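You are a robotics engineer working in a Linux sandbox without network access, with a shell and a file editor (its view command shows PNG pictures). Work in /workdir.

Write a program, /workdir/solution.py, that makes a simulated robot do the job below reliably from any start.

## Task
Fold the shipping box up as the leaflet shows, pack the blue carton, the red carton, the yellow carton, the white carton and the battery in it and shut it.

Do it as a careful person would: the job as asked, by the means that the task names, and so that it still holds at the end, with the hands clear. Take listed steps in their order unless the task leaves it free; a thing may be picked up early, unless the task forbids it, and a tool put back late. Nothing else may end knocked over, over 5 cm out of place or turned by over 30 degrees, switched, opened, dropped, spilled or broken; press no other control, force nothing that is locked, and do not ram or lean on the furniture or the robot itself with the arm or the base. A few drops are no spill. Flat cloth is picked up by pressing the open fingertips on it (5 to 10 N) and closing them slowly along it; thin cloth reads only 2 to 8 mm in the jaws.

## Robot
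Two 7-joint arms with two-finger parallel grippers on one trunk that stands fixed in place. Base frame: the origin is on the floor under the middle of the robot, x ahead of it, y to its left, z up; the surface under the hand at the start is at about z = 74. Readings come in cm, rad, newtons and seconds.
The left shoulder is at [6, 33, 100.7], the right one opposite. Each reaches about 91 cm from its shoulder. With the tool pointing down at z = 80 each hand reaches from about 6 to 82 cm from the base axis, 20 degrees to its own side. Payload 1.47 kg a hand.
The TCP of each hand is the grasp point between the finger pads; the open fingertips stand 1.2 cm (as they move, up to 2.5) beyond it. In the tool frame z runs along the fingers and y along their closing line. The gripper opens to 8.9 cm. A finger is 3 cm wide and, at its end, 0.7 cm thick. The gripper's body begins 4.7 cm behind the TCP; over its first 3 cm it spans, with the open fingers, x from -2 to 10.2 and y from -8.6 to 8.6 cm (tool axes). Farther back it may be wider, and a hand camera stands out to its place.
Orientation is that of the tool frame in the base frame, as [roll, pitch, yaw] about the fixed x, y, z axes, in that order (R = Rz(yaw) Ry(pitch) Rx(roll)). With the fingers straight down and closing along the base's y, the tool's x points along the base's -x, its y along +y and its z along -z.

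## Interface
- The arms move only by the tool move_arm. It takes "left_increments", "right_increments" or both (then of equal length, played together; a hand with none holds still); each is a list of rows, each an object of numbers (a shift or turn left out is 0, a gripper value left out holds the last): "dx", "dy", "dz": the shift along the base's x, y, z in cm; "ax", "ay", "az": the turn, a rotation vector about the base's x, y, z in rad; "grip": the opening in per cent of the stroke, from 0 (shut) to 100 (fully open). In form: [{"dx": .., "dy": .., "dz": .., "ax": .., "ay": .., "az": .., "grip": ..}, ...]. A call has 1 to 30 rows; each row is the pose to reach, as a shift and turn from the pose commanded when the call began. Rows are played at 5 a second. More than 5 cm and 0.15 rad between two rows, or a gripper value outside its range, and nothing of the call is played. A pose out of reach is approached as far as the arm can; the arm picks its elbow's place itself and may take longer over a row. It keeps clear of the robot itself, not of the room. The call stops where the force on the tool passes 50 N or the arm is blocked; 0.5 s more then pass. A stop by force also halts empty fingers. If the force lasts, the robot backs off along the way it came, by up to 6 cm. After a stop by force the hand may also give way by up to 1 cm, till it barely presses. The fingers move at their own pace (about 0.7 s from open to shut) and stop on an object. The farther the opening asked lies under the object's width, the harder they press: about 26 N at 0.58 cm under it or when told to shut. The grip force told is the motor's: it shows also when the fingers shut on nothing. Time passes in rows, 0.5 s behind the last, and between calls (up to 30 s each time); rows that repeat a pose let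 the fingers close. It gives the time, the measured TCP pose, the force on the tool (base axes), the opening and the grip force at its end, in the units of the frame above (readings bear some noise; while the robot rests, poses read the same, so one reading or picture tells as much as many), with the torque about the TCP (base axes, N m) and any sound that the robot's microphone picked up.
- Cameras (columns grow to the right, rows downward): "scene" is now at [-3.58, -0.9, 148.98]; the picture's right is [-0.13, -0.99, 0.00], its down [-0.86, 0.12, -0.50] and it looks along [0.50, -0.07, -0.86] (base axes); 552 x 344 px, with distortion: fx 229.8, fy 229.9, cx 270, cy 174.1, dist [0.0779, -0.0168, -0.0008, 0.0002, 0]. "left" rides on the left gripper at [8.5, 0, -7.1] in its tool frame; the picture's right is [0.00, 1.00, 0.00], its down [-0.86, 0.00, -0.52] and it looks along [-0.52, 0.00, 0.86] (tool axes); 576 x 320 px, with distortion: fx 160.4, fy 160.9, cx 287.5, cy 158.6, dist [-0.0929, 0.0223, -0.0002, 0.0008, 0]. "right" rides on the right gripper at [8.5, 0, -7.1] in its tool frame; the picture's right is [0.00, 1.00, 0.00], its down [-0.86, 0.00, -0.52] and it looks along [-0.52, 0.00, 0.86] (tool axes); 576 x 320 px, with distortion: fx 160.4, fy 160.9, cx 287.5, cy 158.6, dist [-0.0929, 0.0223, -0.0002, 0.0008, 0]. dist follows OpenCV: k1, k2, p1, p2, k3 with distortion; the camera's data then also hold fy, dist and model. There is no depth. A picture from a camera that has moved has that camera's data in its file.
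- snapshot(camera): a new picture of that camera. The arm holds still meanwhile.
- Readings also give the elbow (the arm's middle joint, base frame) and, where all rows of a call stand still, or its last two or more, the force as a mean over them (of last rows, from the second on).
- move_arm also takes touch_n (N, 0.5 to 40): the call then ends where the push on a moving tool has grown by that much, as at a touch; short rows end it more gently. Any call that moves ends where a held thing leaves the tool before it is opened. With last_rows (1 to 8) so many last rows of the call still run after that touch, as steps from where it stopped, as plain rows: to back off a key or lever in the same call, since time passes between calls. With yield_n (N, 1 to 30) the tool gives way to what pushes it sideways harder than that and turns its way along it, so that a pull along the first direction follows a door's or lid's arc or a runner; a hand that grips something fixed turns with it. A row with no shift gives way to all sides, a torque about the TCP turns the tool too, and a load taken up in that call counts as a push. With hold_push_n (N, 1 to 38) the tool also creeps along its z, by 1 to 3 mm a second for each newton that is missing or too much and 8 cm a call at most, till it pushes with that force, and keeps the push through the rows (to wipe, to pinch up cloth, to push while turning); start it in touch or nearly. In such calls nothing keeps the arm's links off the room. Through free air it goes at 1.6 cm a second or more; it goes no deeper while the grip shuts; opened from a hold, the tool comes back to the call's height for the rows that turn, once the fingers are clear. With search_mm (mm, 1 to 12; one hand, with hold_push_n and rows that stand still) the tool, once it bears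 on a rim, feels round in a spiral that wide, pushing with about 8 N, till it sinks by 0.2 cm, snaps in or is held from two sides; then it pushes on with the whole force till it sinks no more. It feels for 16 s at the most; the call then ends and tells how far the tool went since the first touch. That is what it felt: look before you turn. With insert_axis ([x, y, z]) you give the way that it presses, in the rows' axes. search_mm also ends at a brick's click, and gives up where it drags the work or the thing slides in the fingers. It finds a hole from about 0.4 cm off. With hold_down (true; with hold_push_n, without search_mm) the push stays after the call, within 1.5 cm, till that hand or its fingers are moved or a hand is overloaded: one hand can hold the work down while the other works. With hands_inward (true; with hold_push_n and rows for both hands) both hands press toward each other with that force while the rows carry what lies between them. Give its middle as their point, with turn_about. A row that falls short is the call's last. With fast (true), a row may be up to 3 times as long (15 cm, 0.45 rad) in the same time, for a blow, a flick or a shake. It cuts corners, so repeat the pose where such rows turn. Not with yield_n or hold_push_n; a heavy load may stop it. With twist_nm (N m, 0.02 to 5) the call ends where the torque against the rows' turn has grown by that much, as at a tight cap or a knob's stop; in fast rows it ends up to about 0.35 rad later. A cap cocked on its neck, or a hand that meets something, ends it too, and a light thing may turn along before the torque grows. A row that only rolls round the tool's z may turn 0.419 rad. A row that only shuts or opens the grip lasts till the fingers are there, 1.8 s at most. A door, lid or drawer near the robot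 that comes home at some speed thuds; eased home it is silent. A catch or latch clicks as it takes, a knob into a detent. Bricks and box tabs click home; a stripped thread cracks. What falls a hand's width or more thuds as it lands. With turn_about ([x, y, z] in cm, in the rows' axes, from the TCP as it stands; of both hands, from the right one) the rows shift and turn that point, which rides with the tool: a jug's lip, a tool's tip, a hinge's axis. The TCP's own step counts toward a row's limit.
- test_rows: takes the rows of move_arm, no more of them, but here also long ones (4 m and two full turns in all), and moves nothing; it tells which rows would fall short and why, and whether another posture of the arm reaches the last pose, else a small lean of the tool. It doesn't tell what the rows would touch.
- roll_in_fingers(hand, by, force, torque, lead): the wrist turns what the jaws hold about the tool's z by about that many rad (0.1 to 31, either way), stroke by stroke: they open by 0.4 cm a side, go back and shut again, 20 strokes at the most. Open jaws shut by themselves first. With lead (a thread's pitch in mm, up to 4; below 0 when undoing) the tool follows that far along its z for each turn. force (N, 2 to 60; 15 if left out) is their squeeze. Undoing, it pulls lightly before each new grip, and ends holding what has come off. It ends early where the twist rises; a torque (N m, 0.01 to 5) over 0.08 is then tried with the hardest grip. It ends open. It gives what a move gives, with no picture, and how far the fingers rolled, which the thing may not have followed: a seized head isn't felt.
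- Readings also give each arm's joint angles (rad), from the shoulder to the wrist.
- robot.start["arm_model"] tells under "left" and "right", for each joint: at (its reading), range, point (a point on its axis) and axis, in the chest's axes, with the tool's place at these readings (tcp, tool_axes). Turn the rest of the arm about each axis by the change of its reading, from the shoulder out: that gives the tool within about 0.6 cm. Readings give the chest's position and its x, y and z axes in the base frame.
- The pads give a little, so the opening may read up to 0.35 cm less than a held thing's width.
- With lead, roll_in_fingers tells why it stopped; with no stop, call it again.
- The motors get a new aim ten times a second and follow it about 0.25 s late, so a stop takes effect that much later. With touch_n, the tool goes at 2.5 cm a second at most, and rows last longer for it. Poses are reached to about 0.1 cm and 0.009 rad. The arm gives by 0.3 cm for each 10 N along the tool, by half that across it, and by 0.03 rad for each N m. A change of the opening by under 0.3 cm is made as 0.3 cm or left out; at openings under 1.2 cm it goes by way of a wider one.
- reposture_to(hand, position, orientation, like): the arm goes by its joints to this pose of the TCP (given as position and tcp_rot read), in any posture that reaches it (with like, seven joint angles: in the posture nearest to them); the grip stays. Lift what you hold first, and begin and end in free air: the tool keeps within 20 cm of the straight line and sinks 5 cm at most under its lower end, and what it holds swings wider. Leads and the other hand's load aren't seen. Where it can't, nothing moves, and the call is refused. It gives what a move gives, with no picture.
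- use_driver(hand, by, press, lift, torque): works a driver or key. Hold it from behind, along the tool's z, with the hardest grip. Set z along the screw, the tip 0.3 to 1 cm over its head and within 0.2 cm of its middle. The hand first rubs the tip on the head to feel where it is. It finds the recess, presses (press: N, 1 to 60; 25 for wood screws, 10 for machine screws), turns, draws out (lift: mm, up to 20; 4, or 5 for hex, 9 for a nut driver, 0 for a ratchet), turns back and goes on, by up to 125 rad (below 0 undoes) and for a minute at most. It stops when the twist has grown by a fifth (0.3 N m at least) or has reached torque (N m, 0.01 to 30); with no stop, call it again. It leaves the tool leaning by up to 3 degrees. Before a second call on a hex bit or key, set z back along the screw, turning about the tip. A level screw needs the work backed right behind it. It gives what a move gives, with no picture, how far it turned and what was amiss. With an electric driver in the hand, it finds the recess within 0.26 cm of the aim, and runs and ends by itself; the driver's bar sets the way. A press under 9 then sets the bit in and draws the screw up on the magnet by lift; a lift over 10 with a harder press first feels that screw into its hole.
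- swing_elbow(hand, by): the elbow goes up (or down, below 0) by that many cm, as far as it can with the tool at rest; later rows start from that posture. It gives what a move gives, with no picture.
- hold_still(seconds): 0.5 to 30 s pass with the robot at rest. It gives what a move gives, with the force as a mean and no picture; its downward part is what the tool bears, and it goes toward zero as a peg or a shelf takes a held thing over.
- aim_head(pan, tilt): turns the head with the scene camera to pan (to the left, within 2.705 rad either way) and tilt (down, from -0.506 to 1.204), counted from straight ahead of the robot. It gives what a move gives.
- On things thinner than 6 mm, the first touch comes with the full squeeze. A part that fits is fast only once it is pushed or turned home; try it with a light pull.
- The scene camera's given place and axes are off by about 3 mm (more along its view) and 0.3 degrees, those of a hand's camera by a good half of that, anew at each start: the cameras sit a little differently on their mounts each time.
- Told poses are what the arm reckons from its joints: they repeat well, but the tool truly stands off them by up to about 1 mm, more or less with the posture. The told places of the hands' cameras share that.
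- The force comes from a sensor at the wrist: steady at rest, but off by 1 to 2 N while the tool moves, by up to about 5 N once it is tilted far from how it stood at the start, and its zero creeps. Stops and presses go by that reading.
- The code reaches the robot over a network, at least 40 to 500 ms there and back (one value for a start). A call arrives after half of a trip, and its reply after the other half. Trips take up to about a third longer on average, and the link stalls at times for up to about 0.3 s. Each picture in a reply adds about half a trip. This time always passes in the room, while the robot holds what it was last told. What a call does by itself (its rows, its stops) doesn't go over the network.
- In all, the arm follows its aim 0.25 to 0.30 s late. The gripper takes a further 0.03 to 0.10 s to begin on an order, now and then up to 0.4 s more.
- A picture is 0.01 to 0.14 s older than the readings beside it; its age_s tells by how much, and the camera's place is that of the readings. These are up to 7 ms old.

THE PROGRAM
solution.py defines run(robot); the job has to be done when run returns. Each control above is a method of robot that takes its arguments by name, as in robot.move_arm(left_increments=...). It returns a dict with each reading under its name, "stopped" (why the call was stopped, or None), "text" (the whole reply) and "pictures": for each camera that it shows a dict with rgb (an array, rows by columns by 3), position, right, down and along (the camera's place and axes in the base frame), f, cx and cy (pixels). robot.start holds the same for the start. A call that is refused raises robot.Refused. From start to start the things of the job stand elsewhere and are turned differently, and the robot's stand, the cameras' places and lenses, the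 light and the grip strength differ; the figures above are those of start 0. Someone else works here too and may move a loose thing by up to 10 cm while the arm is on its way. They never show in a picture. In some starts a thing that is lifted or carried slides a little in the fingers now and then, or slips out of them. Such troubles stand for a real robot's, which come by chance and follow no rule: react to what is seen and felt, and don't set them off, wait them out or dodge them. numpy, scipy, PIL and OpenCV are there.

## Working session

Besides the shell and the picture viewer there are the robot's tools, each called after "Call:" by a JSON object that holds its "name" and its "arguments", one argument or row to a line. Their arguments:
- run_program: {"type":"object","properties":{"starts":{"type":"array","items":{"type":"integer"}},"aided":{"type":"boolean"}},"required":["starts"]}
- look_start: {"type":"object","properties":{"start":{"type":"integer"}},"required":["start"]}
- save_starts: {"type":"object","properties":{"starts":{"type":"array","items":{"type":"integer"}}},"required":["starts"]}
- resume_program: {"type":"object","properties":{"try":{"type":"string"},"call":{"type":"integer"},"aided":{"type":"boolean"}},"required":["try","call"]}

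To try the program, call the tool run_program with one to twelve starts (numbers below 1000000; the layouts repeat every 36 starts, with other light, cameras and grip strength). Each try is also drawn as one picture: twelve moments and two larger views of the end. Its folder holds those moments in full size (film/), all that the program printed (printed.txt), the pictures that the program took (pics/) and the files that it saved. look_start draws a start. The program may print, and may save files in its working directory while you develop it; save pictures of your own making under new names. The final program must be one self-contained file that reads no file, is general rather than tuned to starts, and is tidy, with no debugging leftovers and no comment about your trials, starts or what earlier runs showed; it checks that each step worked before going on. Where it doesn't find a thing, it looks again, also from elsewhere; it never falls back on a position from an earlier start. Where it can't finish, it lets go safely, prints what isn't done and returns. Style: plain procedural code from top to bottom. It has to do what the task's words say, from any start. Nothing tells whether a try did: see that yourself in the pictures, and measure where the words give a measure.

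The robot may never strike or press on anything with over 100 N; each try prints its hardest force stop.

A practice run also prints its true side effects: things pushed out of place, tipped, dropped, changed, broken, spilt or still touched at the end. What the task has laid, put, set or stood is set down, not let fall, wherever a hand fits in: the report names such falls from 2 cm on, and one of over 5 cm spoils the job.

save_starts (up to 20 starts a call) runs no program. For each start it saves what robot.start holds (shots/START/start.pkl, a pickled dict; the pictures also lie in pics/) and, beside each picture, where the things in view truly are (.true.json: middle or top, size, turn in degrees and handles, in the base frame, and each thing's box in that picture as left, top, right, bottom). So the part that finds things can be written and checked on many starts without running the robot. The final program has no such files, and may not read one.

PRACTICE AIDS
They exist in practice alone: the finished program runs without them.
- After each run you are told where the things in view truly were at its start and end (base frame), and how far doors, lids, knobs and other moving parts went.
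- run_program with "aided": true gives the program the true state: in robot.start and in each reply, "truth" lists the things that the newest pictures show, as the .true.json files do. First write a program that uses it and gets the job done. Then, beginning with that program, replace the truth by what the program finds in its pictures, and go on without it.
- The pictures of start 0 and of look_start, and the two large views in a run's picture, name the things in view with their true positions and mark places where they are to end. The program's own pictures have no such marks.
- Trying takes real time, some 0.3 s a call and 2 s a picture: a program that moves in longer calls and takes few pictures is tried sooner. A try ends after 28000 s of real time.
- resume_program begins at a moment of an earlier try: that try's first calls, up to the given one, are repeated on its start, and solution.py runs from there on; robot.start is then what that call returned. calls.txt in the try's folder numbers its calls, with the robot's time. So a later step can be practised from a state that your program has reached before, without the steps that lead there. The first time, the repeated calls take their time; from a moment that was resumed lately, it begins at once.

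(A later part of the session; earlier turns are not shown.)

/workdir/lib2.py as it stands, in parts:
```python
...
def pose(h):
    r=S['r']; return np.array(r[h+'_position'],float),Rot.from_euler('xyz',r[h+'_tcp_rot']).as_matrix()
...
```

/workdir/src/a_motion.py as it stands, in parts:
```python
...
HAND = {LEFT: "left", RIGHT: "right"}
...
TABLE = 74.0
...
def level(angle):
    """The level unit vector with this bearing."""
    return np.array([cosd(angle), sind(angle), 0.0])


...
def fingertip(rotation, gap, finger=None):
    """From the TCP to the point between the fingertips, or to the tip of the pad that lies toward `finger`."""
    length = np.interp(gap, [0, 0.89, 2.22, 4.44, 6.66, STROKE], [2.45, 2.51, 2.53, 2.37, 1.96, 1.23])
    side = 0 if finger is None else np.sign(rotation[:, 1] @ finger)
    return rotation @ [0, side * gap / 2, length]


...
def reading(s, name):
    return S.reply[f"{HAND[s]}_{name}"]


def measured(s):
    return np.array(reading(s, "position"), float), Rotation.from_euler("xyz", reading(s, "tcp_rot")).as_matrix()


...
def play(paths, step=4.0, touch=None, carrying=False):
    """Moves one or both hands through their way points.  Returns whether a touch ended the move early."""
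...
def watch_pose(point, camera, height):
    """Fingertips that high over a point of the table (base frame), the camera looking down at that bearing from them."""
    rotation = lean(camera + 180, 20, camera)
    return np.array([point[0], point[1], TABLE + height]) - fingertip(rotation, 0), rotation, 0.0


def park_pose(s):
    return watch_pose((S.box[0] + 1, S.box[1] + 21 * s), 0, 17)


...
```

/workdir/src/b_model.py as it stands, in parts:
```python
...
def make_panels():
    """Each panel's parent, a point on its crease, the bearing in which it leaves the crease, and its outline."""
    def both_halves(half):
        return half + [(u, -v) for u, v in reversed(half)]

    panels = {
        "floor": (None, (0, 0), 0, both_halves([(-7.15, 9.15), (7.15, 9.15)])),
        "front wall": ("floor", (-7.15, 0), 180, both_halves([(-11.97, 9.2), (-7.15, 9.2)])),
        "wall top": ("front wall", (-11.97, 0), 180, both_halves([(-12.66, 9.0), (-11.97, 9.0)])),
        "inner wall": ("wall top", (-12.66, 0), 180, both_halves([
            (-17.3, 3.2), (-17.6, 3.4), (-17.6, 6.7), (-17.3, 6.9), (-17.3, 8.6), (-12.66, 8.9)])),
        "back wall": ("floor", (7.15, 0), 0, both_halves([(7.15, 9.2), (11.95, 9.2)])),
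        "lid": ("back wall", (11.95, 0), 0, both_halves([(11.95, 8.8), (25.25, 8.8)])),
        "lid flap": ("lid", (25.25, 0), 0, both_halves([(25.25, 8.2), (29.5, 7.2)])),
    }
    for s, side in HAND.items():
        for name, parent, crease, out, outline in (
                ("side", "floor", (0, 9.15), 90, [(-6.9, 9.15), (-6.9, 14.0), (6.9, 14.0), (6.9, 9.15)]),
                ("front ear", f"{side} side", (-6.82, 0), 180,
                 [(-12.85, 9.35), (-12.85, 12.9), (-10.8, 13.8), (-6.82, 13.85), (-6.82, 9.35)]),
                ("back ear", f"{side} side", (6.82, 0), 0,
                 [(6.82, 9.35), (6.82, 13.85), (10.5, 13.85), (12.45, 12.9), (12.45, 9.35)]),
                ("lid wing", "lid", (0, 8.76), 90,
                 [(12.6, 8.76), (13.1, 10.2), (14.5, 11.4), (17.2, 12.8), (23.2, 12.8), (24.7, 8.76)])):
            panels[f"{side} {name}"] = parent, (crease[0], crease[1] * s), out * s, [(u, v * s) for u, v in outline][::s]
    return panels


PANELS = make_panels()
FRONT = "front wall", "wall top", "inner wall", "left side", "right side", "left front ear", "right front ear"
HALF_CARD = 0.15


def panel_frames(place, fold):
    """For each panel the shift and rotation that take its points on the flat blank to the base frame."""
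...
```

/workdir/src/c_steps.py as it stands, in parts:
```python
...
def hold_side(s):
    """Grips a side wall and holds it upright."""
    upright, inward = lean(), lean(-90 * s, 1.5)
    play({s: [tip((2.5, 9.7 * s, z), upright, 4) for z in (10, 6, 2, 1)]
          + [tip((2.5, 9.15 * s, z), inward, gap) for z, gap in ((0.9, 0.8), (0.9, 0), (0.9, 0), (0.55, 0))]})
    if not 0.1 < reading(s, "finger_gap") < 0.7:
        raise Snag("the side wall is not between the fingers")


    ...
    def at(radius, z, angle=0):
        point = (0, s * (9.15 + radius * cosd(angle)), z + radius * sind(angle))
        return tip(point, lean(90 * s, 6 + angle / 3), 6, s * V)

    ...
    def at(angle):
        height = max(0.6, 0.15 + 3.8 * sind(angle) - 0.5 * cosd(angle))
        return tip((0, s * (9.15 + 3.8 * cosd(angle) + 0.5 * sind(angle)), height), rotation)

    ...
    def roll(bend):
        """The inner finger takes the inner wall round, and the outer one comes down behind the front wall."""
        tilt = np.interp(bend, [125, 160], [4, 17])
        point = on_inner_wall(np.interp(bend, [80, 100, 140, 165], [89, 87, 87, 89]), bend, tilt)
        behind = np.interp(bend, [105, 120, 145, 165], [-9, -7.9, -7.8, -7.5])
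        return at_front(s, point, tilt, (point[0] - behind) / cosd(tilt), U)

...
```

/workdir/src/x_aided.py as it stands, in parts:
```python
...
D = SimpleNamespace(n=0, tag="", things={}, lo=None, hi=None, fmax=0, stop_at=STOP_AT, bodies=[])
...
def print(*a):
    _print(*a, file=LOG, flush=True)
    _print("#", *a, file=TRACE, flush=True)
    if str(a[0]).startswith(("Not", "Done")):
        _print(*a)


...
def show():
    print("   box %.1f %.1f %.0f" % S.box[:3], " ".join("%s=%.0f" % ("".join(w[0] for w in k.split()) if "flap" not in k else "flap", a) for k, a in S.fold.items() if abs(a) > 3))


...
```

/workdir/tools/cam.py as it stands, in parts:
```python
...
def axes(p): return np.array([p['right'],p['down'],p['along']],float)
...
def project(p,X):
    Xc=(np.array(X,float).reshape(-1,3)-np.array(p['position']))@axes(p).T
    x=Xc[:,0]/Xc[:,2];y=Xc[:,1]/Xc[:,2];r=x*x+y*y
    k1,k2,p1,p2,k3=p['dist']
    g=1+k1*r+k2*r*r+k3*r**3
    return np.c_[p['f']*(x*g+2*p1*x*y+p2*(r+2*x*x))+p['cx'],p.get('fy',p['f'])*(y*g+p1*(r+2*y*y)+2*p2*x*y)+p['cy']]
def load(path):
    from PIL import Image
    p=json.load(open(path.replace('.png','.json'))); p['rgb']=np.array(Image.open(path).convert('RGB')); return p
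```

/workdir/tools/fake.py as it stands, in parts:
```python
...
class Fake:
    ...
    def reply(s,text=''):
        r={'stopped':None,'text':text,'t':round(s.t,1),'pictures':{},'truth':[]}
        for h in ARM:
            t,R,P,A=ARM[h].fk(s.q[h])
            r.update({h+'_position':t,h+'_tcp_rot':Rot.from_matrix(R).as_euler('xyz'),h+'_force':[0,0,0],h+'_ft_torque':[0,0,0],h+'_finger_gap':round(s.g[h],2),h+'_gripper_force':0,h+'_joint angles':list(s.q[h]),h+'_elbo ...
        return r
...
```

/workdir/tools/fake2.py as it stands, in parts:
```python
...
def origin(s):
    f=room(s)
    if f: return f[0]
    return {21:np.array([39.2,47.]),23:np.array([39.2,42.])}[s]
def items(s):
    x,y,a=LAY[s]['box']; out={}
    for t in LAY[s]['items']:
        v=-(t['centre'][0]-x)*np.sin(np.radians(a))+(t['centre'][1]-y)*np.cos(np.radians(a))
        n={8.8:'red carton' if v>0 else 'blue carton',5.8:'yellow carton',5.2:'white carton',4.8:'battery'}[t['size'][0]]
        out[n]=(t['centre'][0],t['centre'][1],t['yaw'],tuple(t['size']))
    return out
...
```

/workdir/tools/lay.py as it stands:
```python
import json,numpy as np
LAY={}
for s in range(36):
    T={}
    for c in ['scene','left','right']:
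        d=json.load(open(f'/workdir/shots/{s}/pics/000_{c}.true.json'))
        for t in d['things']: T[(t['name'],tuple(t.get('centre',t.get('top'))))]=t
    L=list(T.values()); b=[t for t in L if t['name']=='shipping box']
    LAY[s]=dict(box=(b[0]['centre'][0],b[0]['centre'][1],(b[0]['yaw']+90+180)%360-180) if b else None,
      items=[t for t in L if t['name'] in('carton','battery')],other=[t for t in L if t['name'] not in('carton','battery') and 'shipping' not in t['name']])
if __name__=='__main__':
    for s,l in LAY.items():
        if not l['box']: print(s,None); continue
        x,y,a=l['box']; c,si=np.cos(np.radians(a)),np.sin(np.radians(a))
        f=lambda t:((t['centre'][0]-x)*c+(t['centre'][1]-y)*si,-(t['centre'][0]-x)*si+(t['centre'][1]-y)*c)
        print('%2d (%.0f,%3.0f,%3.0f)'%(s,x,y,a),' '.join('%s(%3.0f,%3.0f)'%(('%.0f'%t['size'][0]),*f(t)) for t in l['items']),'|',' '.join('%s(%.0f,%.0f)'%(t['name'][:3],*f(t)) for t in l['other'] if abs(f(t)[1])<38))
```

```bash
cd /workdir; sed -i 's/    if not 0.1 < reading(s, "finger_gap") < 0.7:\n        play({s: \[at(first, 7)/X/' src/c_steps.py; python - <<'E'
p='/workdir/src/c_steps.py'; t=open(p).read()
a='''    if not 0.1 < reading(s, "finger_gap") < 0.7:
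        play({s: [at(first, 7), at(first, 7, 10)]})'''
assert a in t
t=t.replace(a,a.replace("0.7","1.2"))
open(p,'w').write(t)
E
cat tools/cam.py; ls runs/0{43,44,45,52,56}*/look*.pkl | wc -l; python - <<'E'
import pickle,glob
for f in sorted(glob.glob('/workdir/runs/056_start25/look*.pkl')):
    L=pickle.load(open(f,'rb')); print(f[-7:-4],L['kind'],L['tag'][-22:],L['holder'],end=' | ')
p=L['pictures']['left']; print({k:(v if k!='rgb' else v.shape) for k,v in p.items()})
p=L['pictures']['scene']; print({k:(v if k!='rgb' else v.shape) for k,v in p.items()})
E
```

```text
import numpy as np, cv2, json, pickle
def K(p): return np.array([[p['f'],0,p['cx']],[0,p.get('fy',p['f']),p['cy']],[0,0,1.]])
def axes(p): return np.array([p['right'],p['down'],p['along']],float)
def ray(p,uv):
    n=cv2.undistortPoints(np.array(uv,float).reshape(-1,1,2),K(p),np.array(p['dist'],float)).reshape(-1,2)
    return np.c_[n,np.ones(len(n))]@axes(p)
def onplane(p,uv,z):
    d=ray(p,uv); o=np.array(p['position'],float)
    return o+d*((z-o[2])/d[:,2])[:,None]
def project(p,X):
    Xc=(np.array(X,float).reshape(-1,3)-np.array(p['position']))@axes(p).T
    x=Xc[:,0]/Xc[:,2];y=Xc[:,1]/Xc[:,2];r=x*x+y*y
    k1,k2,p1,p2,k3=p['dist']
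    g=1+k1*r+k2*r*r+k3*r**3
    return np.c_[p['f']*(x*g+2*p1*x*y+p2*(r+2*x*x))+p['cx'],p.get('fy',p['f'])*(y*g+p1*(r+2*y*y)+2*p2*x*y)+p['cy']]
def load(path):
    from PIL import Image
    p=json.load(open(path.replace('.png','.json'))); p['rgb']=np.array(Image.open(path).convert('RGB')); return p
491
001 start  None | 002 box survey None | 003 box lding up the left side (-1, 'hold_floor') | 004 box lding up the left side (-1, 'hold_floor') | 005 box ding up the right side (1, 'hold_floor') | 006 box ding up the right side (1, 'hold_floor') | 007 box in the right front ear (1, 'hold_floor') | 008 box  in the left front ear (-1, 'hold_floor') | 009 box  in the left front ear (-1, 'hold_floor') | 010 box raising the front wall (-1, 'hold_side') | 011 box raising the front wall (-1, 'hold_side') | 012 box locking the front wall None | 013 box g in the left back ear (-1, 'hold_front') | 014 box g in the left back ear (-1, 'hold_front') | 015 box g in the left back ear (-1, 'hold_front') | 016 box  in the right back ear (1, 'hold_front') | 017 box  in the right back ear (1, 'hold_front') | 018 box raising the back wall (1, 'hold_front') | 019 box folding the lid's flap (1, 'hold_front') | 020 box folding the right wing (1, 'hold_front') | 021 box folding the left wing (-1, 'hold_front') | 022 box folding the left wing (-1, 'hold_front') | 023 box folding the left wing (-1, 'hold_front') | 024 box place None | 025 item acking the blue carton None | 026 item acking the blue carton None | 027 item acking the blue carton None | 028 box acking the blue carton None | 029 item packing the red carton None | 030 item packing the red carton None | 031 item packing the red carton None | 032 box packing the red carton None | 033 item king the yellow carton None | 034 item king the yellow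 carton None | 035 item king the yellow carton None | 036 box king the yellow carton None | 037 item cking the white carton None | 038 item cking the white carton None | 039 item cking the white carton None | 040 box cking the white carton None | 041 item packing the battery None | 042 item packing the battery None | 043 item packing the battery None | 044 box packing the battery None | 045 box square (-1, 'hold_packed') | 046 box square None | 047 box the wings into the box None | 048 box tucking in the flap None | {'position': array([ 47.9 ,  21.3 , 102.92]), 'right': array([ 0.0011, -1.    ,  0.0052]), 'down': array([-9.819e-01, -1.000e-04,  1.890e-01]), 'along': array([-0.189 , -0.0053, -0.9819]), 'f': 160.4, 'cx': 287.5, 'cy': 158.6, 'fy': 160.9, 'dist': array([-0.0929,  0.0223, -0.0002,  0.0008,  0.    ]), 'model': 'radial', 'age_s': 0.044, 'rgb': (320, 576, 3)}
{'position': array([ -2.86,  -0.31, 149.73]), 'right': array([-0.0425, -0.9991,  0.    ]), 'down': array([-0.8048,  0.0343, -0.5925]), 'along': array([ 0.592 , -0.0252, -0.8056]), 'f': 246.1, 'cx': 270.0, 'cy': 174.1, 'fy': 246.2, 'dist': array([ 0.0779, -0.0168, -0.0008,  0.0002,  0.    ]), 'model': 'radial', 'age_s': 0.046, 'rgb': (344, 552, 3)}
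```

```bash
cd /workdir; cat > tools/ds.py <<'E'
import pickle,glob,types,sys,numpy as np,cv2
sys.path.insert(0,'/workdir/tools')
def build(files=('a_motion.py','b_model.py','v_vision.py','c_steps.py')):
    import os
    src=''.join(open('/workdir/src/'+f).read() for f in files if os.path.exists('/workdir/src/'+f))
    m=types.ModuleType('m'); exec(compile(src,'prog','exec'),m.__dict__); open('/tmp/prog.py','w').write(src); return m
def look(run,start,n): return pickle.load(open('/workdir/runs/%03d_start%d/look%03d.pkl'%(run,start,n),'rb'))
def tile(ims,cols):
    h=max(i.shape[0] for i in ims); w=max(i.shape[1] for i in ims); rows=-(-len(ims)//cols)
    M=np.zeros((rows*h,cols*w,3),np.uint8)
    for k,i in enumerate(ims): M[k//cols*h:k//cols*h+i.shape[0],k%cols*w:k%cols*w+i.shape[1]]=i
    return M
def save(M,name='a'): cv2.imwrite('/workdir/view/%s.png'%name,M[...,::-1])
E
python - <<'E'
import sys; sys.path.insert(0,'/workdir/tools')
from ds import *
ims=[]
for n in (2,5,11,15,23):
    L=look(56,25,n); ims+=[L['pictures'][c]['rgb'] for c in ('left','scene','right')]
save(tile(ims,3))
E
```

```text
(no output)
```

View /workdir/view/a.png

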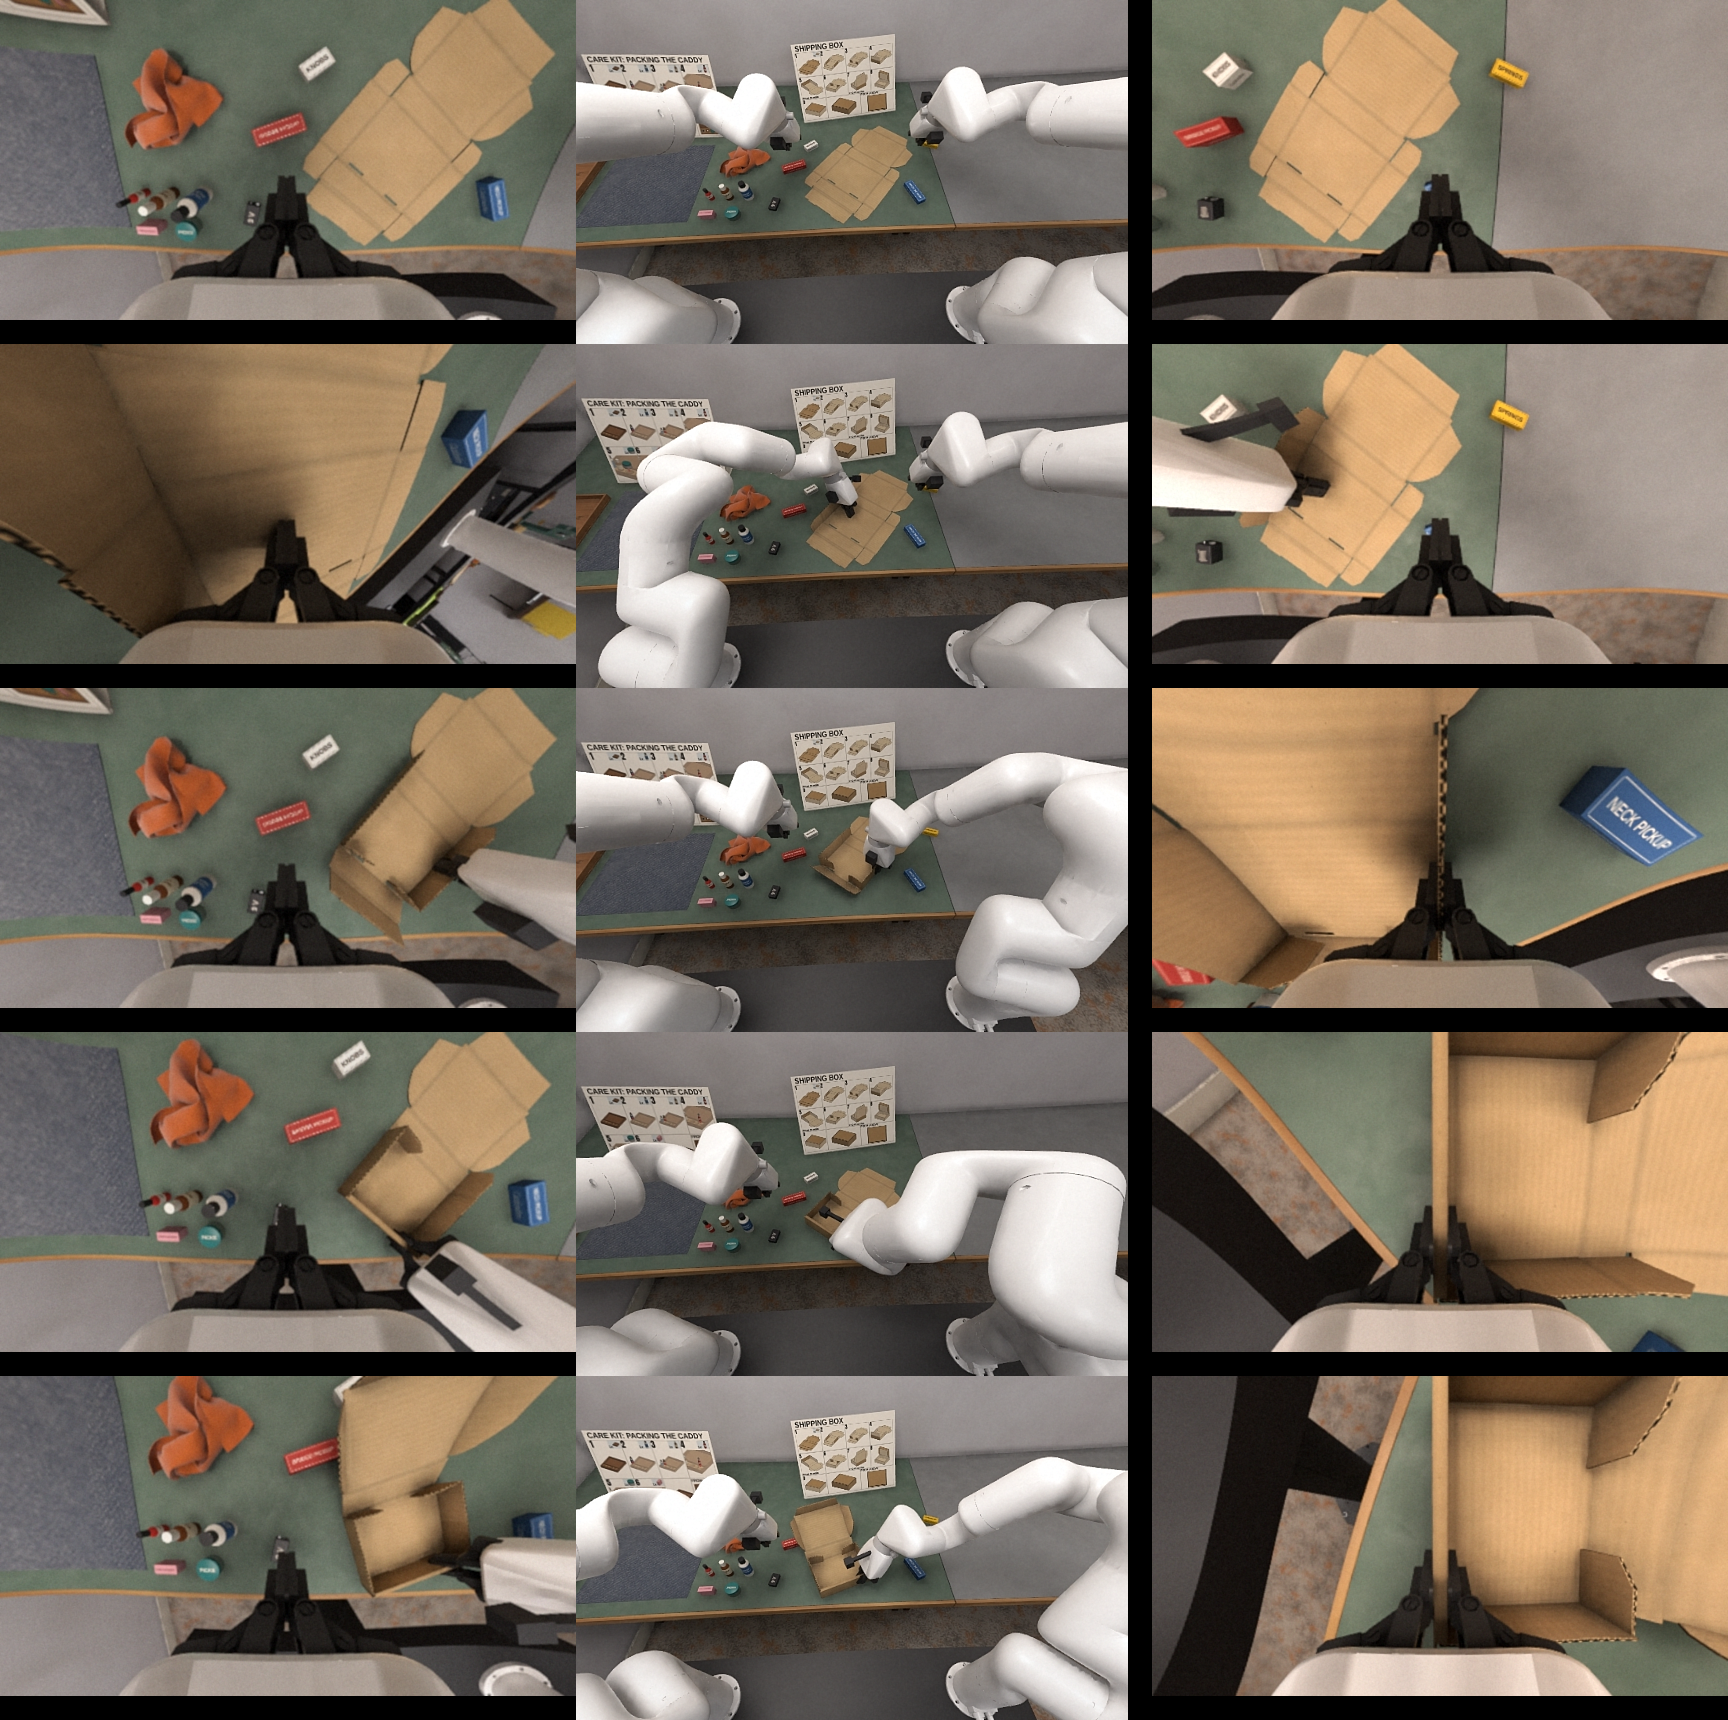

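```bash
cd /workdir; export OMP_NUM_THREADS=1; ls shots/3; python - <<'E'
import sys; sys.path.insert(0,'/workdir/tools')
from ds import *
from cam import *
import json
from lay import LAY
import fake2
np.set_printoptions(precision=2,suppress=True,linewidth=200)
def col(p,X,r=1):
    uv=project(p,X); Xc=(np.array(X)-p['position'])@axes(p).T
    out=[]
    for (u,v),c in zip(uv,Xc):
        if c[2]>0 and abs(c[0]/c[2])<1.9 and 3<u<p['rgb'].shape[1]-3 and 3<v<p['rgb'].shape[0]-(3 if p['f']>200 else 130): out.append(p['rgb'][int(v+.5),int(u+.5)])
    return np.median(out,0) if len(out)>2 else np.full(3,np.nan)
def ch(c): c=np.log(c+3.); return np.array([c[0]-c[1],c[2]-c[1],c[1]])
R={}
for s in range(36):
    st=pickle.load(open(f'shots/{s}/start.pkl','rb')); its=fake2.items(s); x,y,a=LAY[s]['box']; o=fake2.origin(s)
    for cam,p in st['pictures'].items():
        rot=lambda a:np.array([[np.cos(np.radians(a)),np.sin(np.radians(a))],[-np.sin(np.radians(a)),np.cos(np.radians(a))]])
        G=np.array([(i,j) for i in np.linspace(-1,1,7) for j in np.linspace(-1,1,7)])
        P=lambda q,z:np.c_[q,np.full(len(q),z)]
        mat=col(p,P(np.array([x,y])+np.array([(i,j) for i in np.linspace(-8,20,8) for j in (-16,-18,16,18)])@rot(a),74))
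        d={'card':col(p,P(np.array([x,y])+G*7@rot(a),74.3)),'grey':col(p,P(o+[10,-80]+G*6,74))}
        for n,(ix,iy,ia,sz) in its.items(): d[n]=col(p,P(np.array([ix,iy])+(G*np.array(sz[:2])*.4)@rot(ia),74+sz[2]))
        R.setdefault('mat',[]).append(ch(mat))
        for k,c in d.items(): R.setdefault(k,[]).append(ch(c)-ch(mat))
for k,v in R.items():
    v=np.array(v); v=v[~np.isnan(v).any(1)]; print(k,len(v),*[np.percentile(v[:,i],[2,15,50,85,98]) for i in range(3)])
E
```

```text
pics
start.pkl
mat 108 [-0.19 -0.15 -0.11 -0.06 -0.02] [-0.23 -0.2  -0.15 -0.12 -0.09] [4.35 4.5  4.67 4.8  4.9 ]
card 108 [0.27 0.29 0.3  0.31 0.33] [-0.2  -0.18 -0.17 -0.16 -0.14] [0.31 0.36 0.39 0.42 0.47]
grey 103 [0.11 0.12 0.13 0.15 0.17] [0.09 0.11 0.12 0.13 0.15] [-0.1  -0.02  0.1   0.18  0.25]
blue carton 98 [-0.25 -0.22 -0.17 -0.12 -0.08] [0.36 0.39 0.43 0.47 0.49] [-0.29 -0.12 -0.01  0.09  0.17]
red carton 102 [0.74 0.82 0.89 0.95 1.05] [-0.01  0.01  0.02  0.04  0.06] [-0.48 -0.38 -0.27 -0.16 -0.04]
yellow carton 97 [0.25 0.31 0.33 0.36 0.41] [-1.1  -0.97 -0.84 -0.73 -0.56] [-0.26  0.24  0.34  0.44  0.51]
white carton 98 [0.1  0.13 0.15 0.16 0.18] [0.05 0.07 0.09 0.1  0.12] [0.32 0.5  0.59 0.69 0.74]
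battery 92 [0.03 0.07 0.12 0.16 0.17] [0.   0.03 0.08 0.11 0.14] [-0.81 -0.63 -0.45 -0.24 -0.08]
```

```bash
cd /workdir; cat > src/v_vision.py <<'E'

# ---------------------------------------------------------------- pictures as maps of the table

PITCH, PLANE = 0.25, TABLE + 1
MAP_X, MAP_Y = np.meshgrid(np.arange(10, 110, PITCH), np.arange(-70, 70, PITCH))
MAP_CORNER = np.array([MAP_X[0, 0], MAP_Y[0, 0]])


def pixels(picture, points):
    """Where points of the base frame show in a picture; those out of its sight get a place outside it."""
    x, y, depth = np.moveaxis((points - picture["position"]) @ np.array(
        [picture["right"], picture["down"], picture["along"]]).T, -1, 0)
    depth = np.maximum(depth, 0.05 + np.hypot(x, y) / 3)
    x, y = x / depth, y / depth
    k1, k2, p1, p2, k3 = picture["dist"]
    r2 = x * x + y * y
    gain = 1 + r2 * (k1 + r2 * (k2 + r2 * k3))
    gain = np.where(r2 < (picture["cx"] ** 2 + picture["cy"] ** 2) * 1.3 / picture["f"] ** 2, gain, 2)
    return np.stack([picture["cx"] + picture["f"] * (x * gain + 2 * p1 * x * y + p2 * (r2 + 2 * x * x)),
                     picture["cy"] + picture["fy"] * (y * gain + 2 * p2 * x * y + p1 * (r2 + 2 * y * y))], -1)


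def own_gripper(picture, s):
    """The part of a hand camera's picture that its own fingers and gripper fill."""
    hidden = np.zeros(picture["rgb"].shape[:2], np.uint8)
    hidden[int(picture["cy"] + 0.58 * picture["fy"]):] = 1
    position, rotation = measured(s)
    gap = reading(s, "finger_gap")
    end = position + fingertip(rotation, gap)
    for side in (-1, 1):
        for rings in (((-0.2, 1.2), (3.6, 1.7)), ((3.0, 1.7), (4.5, 3.2), (7, 5.0))):
            corners = [(x, side * (gap / 2 + out), -back) for back, thick in rings
                       for out in (-0.25, thick) for x in (-1.7, 1.7)]
            cv2.fillConvexPoly(hidden, cv2.convexHull(np.int32(pixels(picture, end + corners @ rotation.T))), 1)
    return hidden


def mat_colour(chroma):
    """The colour of the green mat, which is the greenest thing that takes up much of the picture."""
    greenness = -chroma @ [2, 1]
    colour = np.median(chroma[greenness > np.percentile(greenness, 90)], axis=0)
    for _ in range(3):
        colour = np.median(chroma[np.linalg.norm(chroma - colour, axis=1) < 0.08], axis=0)
    return colour


def make_view(camera, picture):
    """Throws a picture on to the table and sorts its colours, which are measured against those of the mat."""
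    rgb = cv2.GaussianBlur(picture["rgb"].astype(np.float32), (0, 0), 0.7)
    for s in HAND:
        if camera == HAND[s]:
            rgb[own_gripper(picture, s) > 0] = np.nan
    where = pixels(picture, np.dstack([MAP_X, MAP_Y, np.full_like(MAP_X, PLANE)])).astype(np.float32)
    log = np.log(cv2.remap(rgb, where, None, cv2.INTER_LINEAR, borderValue=[np.nan] * 3) + 3)
    seen, chroma = np.isfinite(log[..., 1]), log[..., [0, 2]] - log[..., [1]]
    if camera not in S.mat_colour:
        S.mat_colour[camera] = mat_colour(chroma[seen])
    red, blue = np.moveaxis(chroma - S.mat_colour[camera], -1, 0)
    # Tan runs from 0 on the mat to 1 on the card, and tint is what lies off that line.
    tan, tint = 2.52 * red - 1.43 * blue, 0.49 * red + 0.87 * blue
    on_line = np.abs(tint + 0.05 * np.maximum(tan - 1, 0)) < 0.085
    neutral = np.hypot(red - 0.14, blue - 0.1) < 0.11
    mat, grey = on_line & (np.abs(tan) < 0.58), neutral & (MAP_Y < S.mat_edge + 1)
    light = log[..., 1] - np.median(log[mat | grey, 1]) if (mat | grey).any() else log[..., 1]
    on_table = MAP_X > S.table_front + 0.5
    masks = {
        "mat": mat & (light > -0.9),
        "table": mat & (light > -0.9) | grey & (np.abs(light + 0.15) < 0.55),
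        "card": on_line & (tan > 0.58) & (tan < 2.1) & (light > -1.4) & on_table,
        "blue carton": (red < 0) & (blue > 0.3),
        "red carton": (red > 0.55) & (blue > -0.14),
        "yellow carton": (blue < -0.55) & (red < 0.7) & (tint < -0.25),
        "white carton": neutral & ~grey & (light > 0.2),
        "battery": (light < -0.55) & (np.hypot(red - 0.14, blue - 0.14) < 0.16) & on_table,
    }
    return SimpleNamespace(camera=camera, eye=np.array(picture["position"], float), seen=seen, light=light, masks=masks,
                           weight=0.3 if camera == "scene" else 1.0)


def map_places(view, points):
    """The columns and rows of a view's map at which points show."""
    rise = np.maximum(view.eye[2] - points[..., 2:], 1)
    return (view.eye[:2] + (points[..., :2] - view.eye[:2]) * (view.eye[2] - PLANE) / rise - MAP_CORNER) / PITCH


def window(centre, reach):
    """The rows and columns of the maps that lie round a place."""
    low, high = ((np.array(centre[:2]) + way - MAP_CORNER) / PITCH for way in (-reach, reach))
    return tuple(slice(int(np.clip(low[k], 0, size - 8)), int(np.clip(high[k], 8, size)))
                 for k, size in zip((1, 0), MAP_X.shape))


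def silhouette(view, solids, cut):
    """How much of each cell of a window is covered by convex solids, which are given by their corners."""
    rows, columns = MAP_X[cut].shape
    fine = np.zeros((3 * rows, 3 * columns), np.uint8)
    for corners in solids:
        places = (map_places(view, corners) - (cut[1].start, cut[0].start)) * 3 + 1
        cv2.fillConvexPoly(fine, cv2.convexHull(np.int32(places * 16)), 255, shift=4)
    return cv2.resize(fine, (columns, rows), interpolation=cv2.INTER_AREA).astype(np.float32) / 255


def evidence(view, thing):
    """A map that is 1 where a view shows the thing's colour, -1 where it shows bare ground, and 0 elsewhere."""
    ground_shows = view.masks["table"] | view.masks["card"]
    return np.where(view.masks[thing], 1, -1.0 * ground_shows).astype(np.float32)


def align(views, thing, solids_of, start, spread, cut, blurs=(1.2, 0.8, 0.5, 0.3, 0.3, 0.2, 0.2)):
    """Adjusts the figures that place a thing, each within about its spread, until its silhouettes fit the views."""
    start, spread = np.array(start, float), np.array(spread, float)
    figures, shown = start.copy(), [evidence(view, thing)[cut] for view in views]
    for blur in blurs:
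        nudges = np.diag(spread * np.clip(blur / 3, 0.1, 0.3))
        variants = [solids_of(figures + nudge) for nudge in (0 * spread, *nudges, *-nudges)]
        matrix, vector = np.diag(spread ** -2.0), (start - figures) / spread ** 2
        for view, seen in zip(views, shown):
            def smooth(image):
                return cv2.GaussianBlur(image * np.abs(seen), (0, 0), blur / PITCH).ravel()

            covers = [silhouette(view, solids, cut) for solids in variants]
            slopes = np.array([smooth(covers[1 + k] - covers[1 + k + len(spread)]) / (2 * nudges[k, k])
                               for k in range(len(spread))])
            gain = 4 * view.weight * blur
            matrix += gain * slopes @ slopes.T
            vector += gain * slopes @ smooth((seen + 1) / 2 - covers[0])
        figures += np.linalg.solve(matrix, vector)
    return figures


def box_solids(place, fold):
    frames = panel_frames(place, fold)
    return [frames[name][0] + corners @ frames[name][1].T for name, corners in CORNERS.items()]
E
python - <<'E'
p='/workdir/src/b_model.py'; t=open(p).read()
a='''        "inner wall": ("wall top", (-12.66, 0), 180, both_halves([
            (-17.3, 3.2), (-17.6, 3.4), (-17.6, 6.7), (-17.3, 6.9), (-17.3, 8.6), (-12.66, 8.9)])),
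'''
assert a in t
t=t.replace(a,'''        "inner wall": ("wall top", (-12.66, 0), 180, both_halves([(-17.42, 8.6), (-12.66, 8.9)])),
''')
t=t.replace('''HALF_CARD = 0.15
''','''HALF_CARD = 0.15
CORNERS = {name: np.array([(u, v, z) for u, v in outline for z in (-HALF_CARD, HALF_CARD)])
           for name, (*_, outline) in PANELS.items()}
''')
open(p,'w').write(t)
E
cat >> tools/ds.py <<'E'
from scipy.spatial.transform import Rotation
def setup(m,L,start=None):
    """puts the program's state as it was at that look"""
    S=m.S; S.reply={}
    for s,h in m.HAND.items():
        p,R,g,q=L['hands'][s]; S.reply.update({h+'_position':p,h+'_tcp_rot':Rotation.from_matrix(R).as_euler('xyz'),h+'_finger_gap':g})
    S.box,S.fold=L['box'],dict(L['fold'])
    if start is not None:
        import fake2
        o=fake2.origin(start); S.table_front,S.mat_edge,S.mat_colour=o[0]-13.3,o[1]-69,{}
COL={'table':(0,110,0),'card':(200,160,100),'blue carton':(0,0,255),'red carton':(255,0,0),'yellow carton':(255,255,0),'white carton':(255,255,255),'battery':(255,0,255)}
def paint(m,v,solids=None,cut=None):
    cut=cut or (slice(0,m.MAP_X.shape[0]),slice(0,m.MAP_X.shape[1]))
    im=np.zeros(v.seen.shape+(3,),np.uint8); im[v.seen]=70
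    for k,c in COL.items(): im[v.masks[k]]=c
    im=im[cut].copy()
    if solids is not None:
        s=m.silhouette(v,solids,cut)>0.5; e=s&~cv2.erode(s.astype(np.uint8),np.ones((3,3))).astype(bool); im[e]=(0,255,255)
    return np.ascontiguousarray(im.transpose(1,0,2)[::-1,::-1])
E
export OMP_NUM_THREADS=1; python - <<'E'
import sys,time; sys.path.insert(0,'/workdir/tools')
from ds import *
m=build(); ims=[]
for k,n in enumerate((2,11,23,40)):
    L=look(56,25,n); setup(m,L,25 if k==0 else None)
    for c in ('left','scene','right'):
        t=time.time(); v=m.make_view(c,L['pictures'][c]); ims.append(paint(m,v,m.box_solids(L['box'],L['fold'])))
print(time.time()-t,m.S.mat_colour)
save(tile(ims,3))
E
```

```text
0.024988412857055664 {'left': array([-0.08670378, -0.14766788], dtype=float32), 'scene': array([-0.10254812, -0.13951969], dtype=float32), 'right': array([-0.05038905, -0.1759026 ], dtype=float32)}
```

View /workdir/view/a.png

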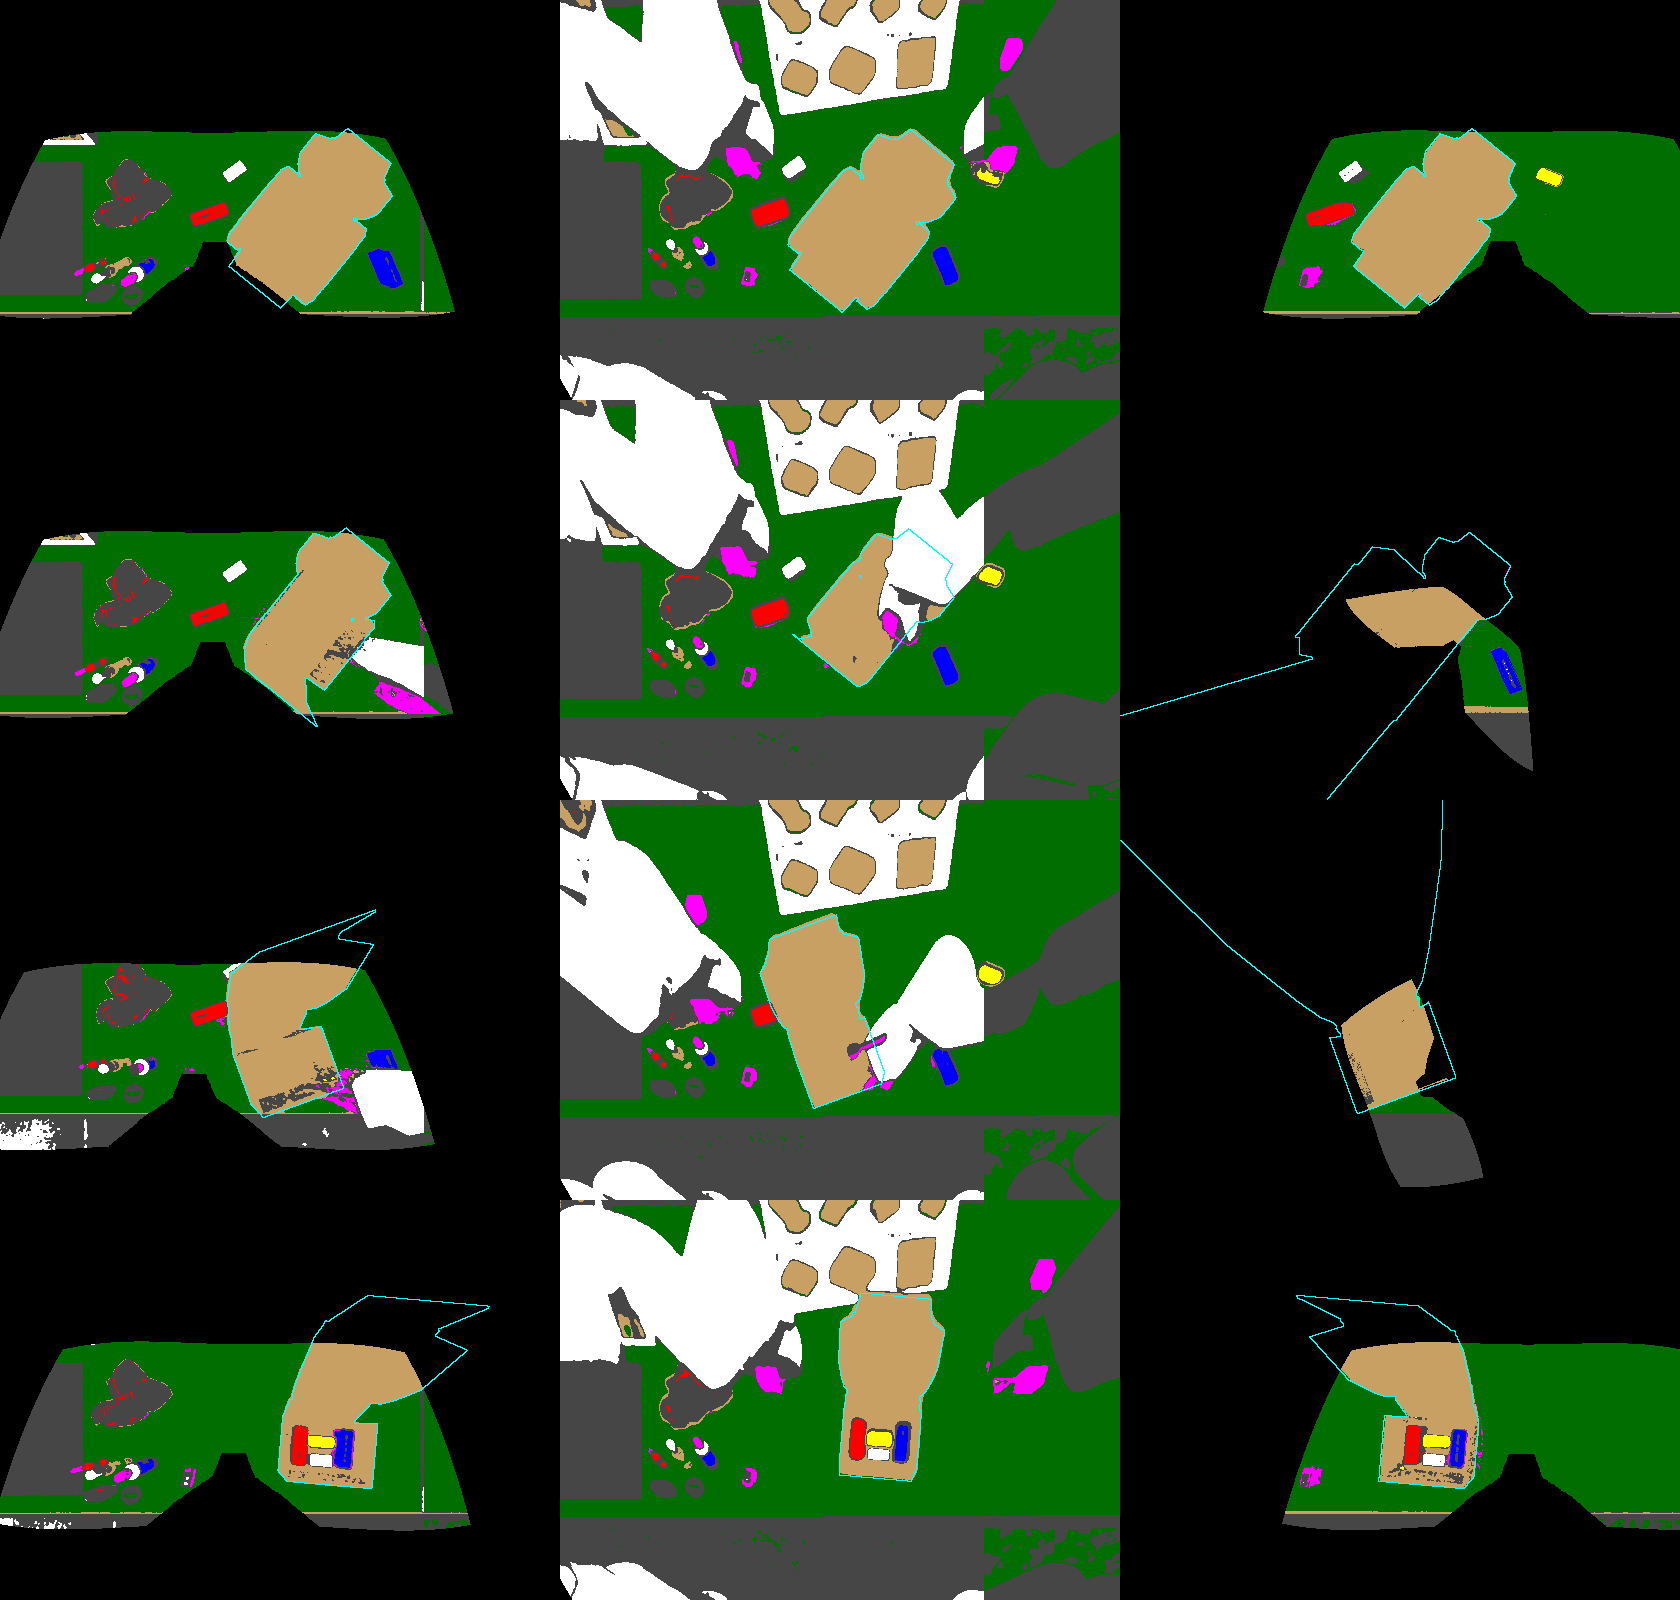

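```bash
cd /workdir; export OMP_NUM_THREADS=1; cat > tools/v1.py <<'E'
import sys,time; sys.path.insert(0,'/workdir/tools')
from ds import *
np.set_printoptions(precision=2,suppress=True,linewidth=200)
m=build(); S=m.S; rng=np.random.default_rng(0)
seen=set()
for d in sorted(glob.glob('/workdir/runs/0*_start*/look002.pkl')):
    run,st=int(d.split('/')[3][:3]),int(d.split('/')[3][9:])
    L=pickle.load(open(d,'rb'))
    if L['tag']!='survey' or st in seen: continue
    seen.add(st); setup(m,L,st)
    V=[m.make_view(c,L['pictures'][c]) for c in ('left','right','scene')]
    out=[]
    for vs in ([V[0]],[V[1]],[V[2]],V):
        t=time.time(); b=np.array(L['box'][:3]); cut=m.window(b[:2]+6*m.level(b[2])[:2],30)
        f=m.align(vs,'card',lambda f:m.box_solids((*f,0),L['fold']),b+rng.normal(size=3)*[.7,.7,2],[1,1,3],cut)
        out.append(f-b)
    print(st,*out,'%.2f'%(time.time()-t))
E
python tools/v1.py
```

```text
0 [0.25 0.47 0.01] [0.09 0.3  0.13] [-0.55  0.03  0.09] [0.05 0.33 0.1 ] 0.11
16 [-0.06 -0.29 -0.06] [-0.01  0.1   0.11] [ 0.9   0.1  -0.03] [ 0.07 -0.07  0.06] 0.11
2 [ 0.32 -0.22 -0.05] [-0.12  0.01 -0.02] [ 0.47  0.08 -0.02] [ 0.18 -0.06 -0.  ] 0.11
7 [ 0.13 -0.13 -0.44] [-0.06  0.23 -0.31] [ 0.26  0.13 -0.29] [ 0.07  0.06 -0.36] 0.11
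13 [ 0.13  0.09 -0.13] [0.2  0.5  0.04] [ 0.73 -0.34  0.13] [ 0.21  0.22 -0.04] 0.11
34 [ 0.05 -0.16 -0.36] [ 0.02 -0.18  0.14] [0.26 0.77 0.54] [ 0.04 -0.08 -0.09] 0.11
1 [ 0.14 -0.03 -0.14] [ 0.13  0.02 -0.01] [ 0.68  1.06 -0.1 ] [ 0.19  0.09 -0.09] 0.11
25 [-0.06  0.16 -0.38] [-0.03 -0.06 -0.45] [ 0.41 -0.08 -0.3 ] [ 0.03  0.02 -0.42] 0.11
32 [-0.04 -0.16  0.28] [-0.07  0.37  0.53] [-0.07  0.29  0.49] [-0.08  0.14  0.4 ] 0.10
9 [0.13 0.06 0.02] [ 0.02  0.11 -0.07] [ 0.12  0.58 -0.01] [ 0.06  0.15 -0.04] 0.11
4 [ 0.23  0.41 -0.2 ] [-0.16 -0.13  0.05] [0.3  0.66 0.21] [ 0.09  0.21 -0.03] 0.10
```

```bash
cd /workdir; export OMP_NUM_THREADS=1; cat > /tmp/cov.py <<'E'
import sys; sys.path.insert(0,'/workdir/tools')
from ds import *
np.set_printoptions(precision=2,suppress=True,linewidth=200)
m=build(); S=m.S; S.box=(48,0,0,0); fold={k:0 for k in m.PANELS}
im=np.zeros((1000,1000),np.uint8)
for s in m.box_solids(S.box,fold): cv2.fillConvexPoly(im,cv2.convexHull(np.int32((s[:,:2]-[0,-50])*10)),1)
im=cv2.morphologyEx(im,cv2.MORPH_CLOSE,np.ones((7,7))); c=max(cv2.findContours(im,0,1)[0],key=len)[:,0]/10+[0,-50]
P=np.c_[c[::20],np.full(len(c[::20]),74.2)]; T=np.roll(c,-3,0)[::20]-np.roll(c,3,0)[::20]; N=np.c_[T[:,1],-T[:,0]]/np.linalg.norm(T,axis=1)[:,None]
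A=np.array([[0,1,0],[-.86,0,-.52],[-.52,0,.86]])
def cam(pose): return pose[0]+pose[1]@[8.5,0,-7.1], A@pose[1].T
def jac(pose):
    e,ax=cam(pose); X=(P-e)@ax.T; u,v=X[:,0]/X[:,2],X[:,1]/X[:,2]; ok=(abs(u)<1.85)&(v>-1)&(v<.15+.45*np.minimum(1,abs(u)/.7))
    d=P-e
    def onp(D): return ((D[:,:2]-d[:,:2]*(D[:,2]/d[:,2])[:,None])*N).sum(1)
    Jb=np.array([N[:,0],N[:,1],onp(np.cross([0,0,1],P-[48,0,74]))/57.3,onp(P-[52,0,74.2])]).T
    Jc=np.array([onp(np.tile(a,(len(P),1))) for a in ax]+[onp(np.cross(a,d))/57.3 for a in ax]).T
    Jk=np.array([onp(np.tile(a,(len(P),1))) for a in np.eye(3)]).T
    return Jb[ok],Jc[ok],Jk[ok]
def ev(views):
    n=4+12+3*2*len(views); prior=np.r_[100,100,100,.003,[.17,.17,.3,.17,.17,.17]*2,[.05]*(6*len(views))]; H=np.diag(prior**-2.); k=16
    for i,s in enumerate((1,-1)):
        for f in views:
            Jb,Jc,Jk=jac(f(s)); J=np.zeros((len(Jb),n)); J[:,:4]=Jb; J[:,4+6*i:10+6*i]=Jc; J[:,k:k+3]=Jk; k+=3; H+=J.T@J/.1**2
    C=np.linalg.inv(H); Jb,Jc,_=jac(m.park_pose(1)); G=np.linalg.lstsq(Jb[:,:3],Jc,rcond=None)[0]
    return np.sqrt(np.diag(C)[:3]),np.sqrt(np.diag(G@C[4:10,4:10]@G.T)),np.sqrt(np.diag(G@np.diag(prior[4:10]**2)@G.T))
W=lambda dx,dy,b,h=17:(lambda s:m.watch_pose((48+dx,dy*s),b*s,h))
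print('park',*ev([m.park_pose]))
for name,v in {'-90':[W(4,8,-90)],'-90 low':[W(4,6,-90,10)],'-120':[W(8,8,-120)],'-90 +0':[W(4,8,-90),W(0,0,0)],'-90,+90':[W(4,8,-90),W(4,-2,90)],'0':[W(0,-3,0)]}.items(): print(name,*ev([m.park_pose]+v))
E
python /tmp/cov.py
```

```text
park [0.15 0.13 0.14] [0.15 0.14 0.14] [0.22 0.34 0.21]
-90 [0.04 0.04 0.11] [0.05 0.06 0.11] [0.22 0.34 0.21]
-90 low [0.04 0.04 0.11] [0.05 0.06 0.12] [0.22 0.34 0.21]
-120 [0.03 0.03 0.1 ] [0.05 0.06 0.11] [0.22 0.34 0.21]
-90 +0 [0.03 0.03 0.1 ] [0.05 0.06 0.1 ] [0.22 0.34 0.21]
-90,+90 [0.02 0.02 0.09] [0.04 0.05 0.1 ] [0.22 0.34 0.21]
0 [0.13 0.13 0.1 ] [0.14 0.14 0.11] [0.22 0.34 0.21]
```

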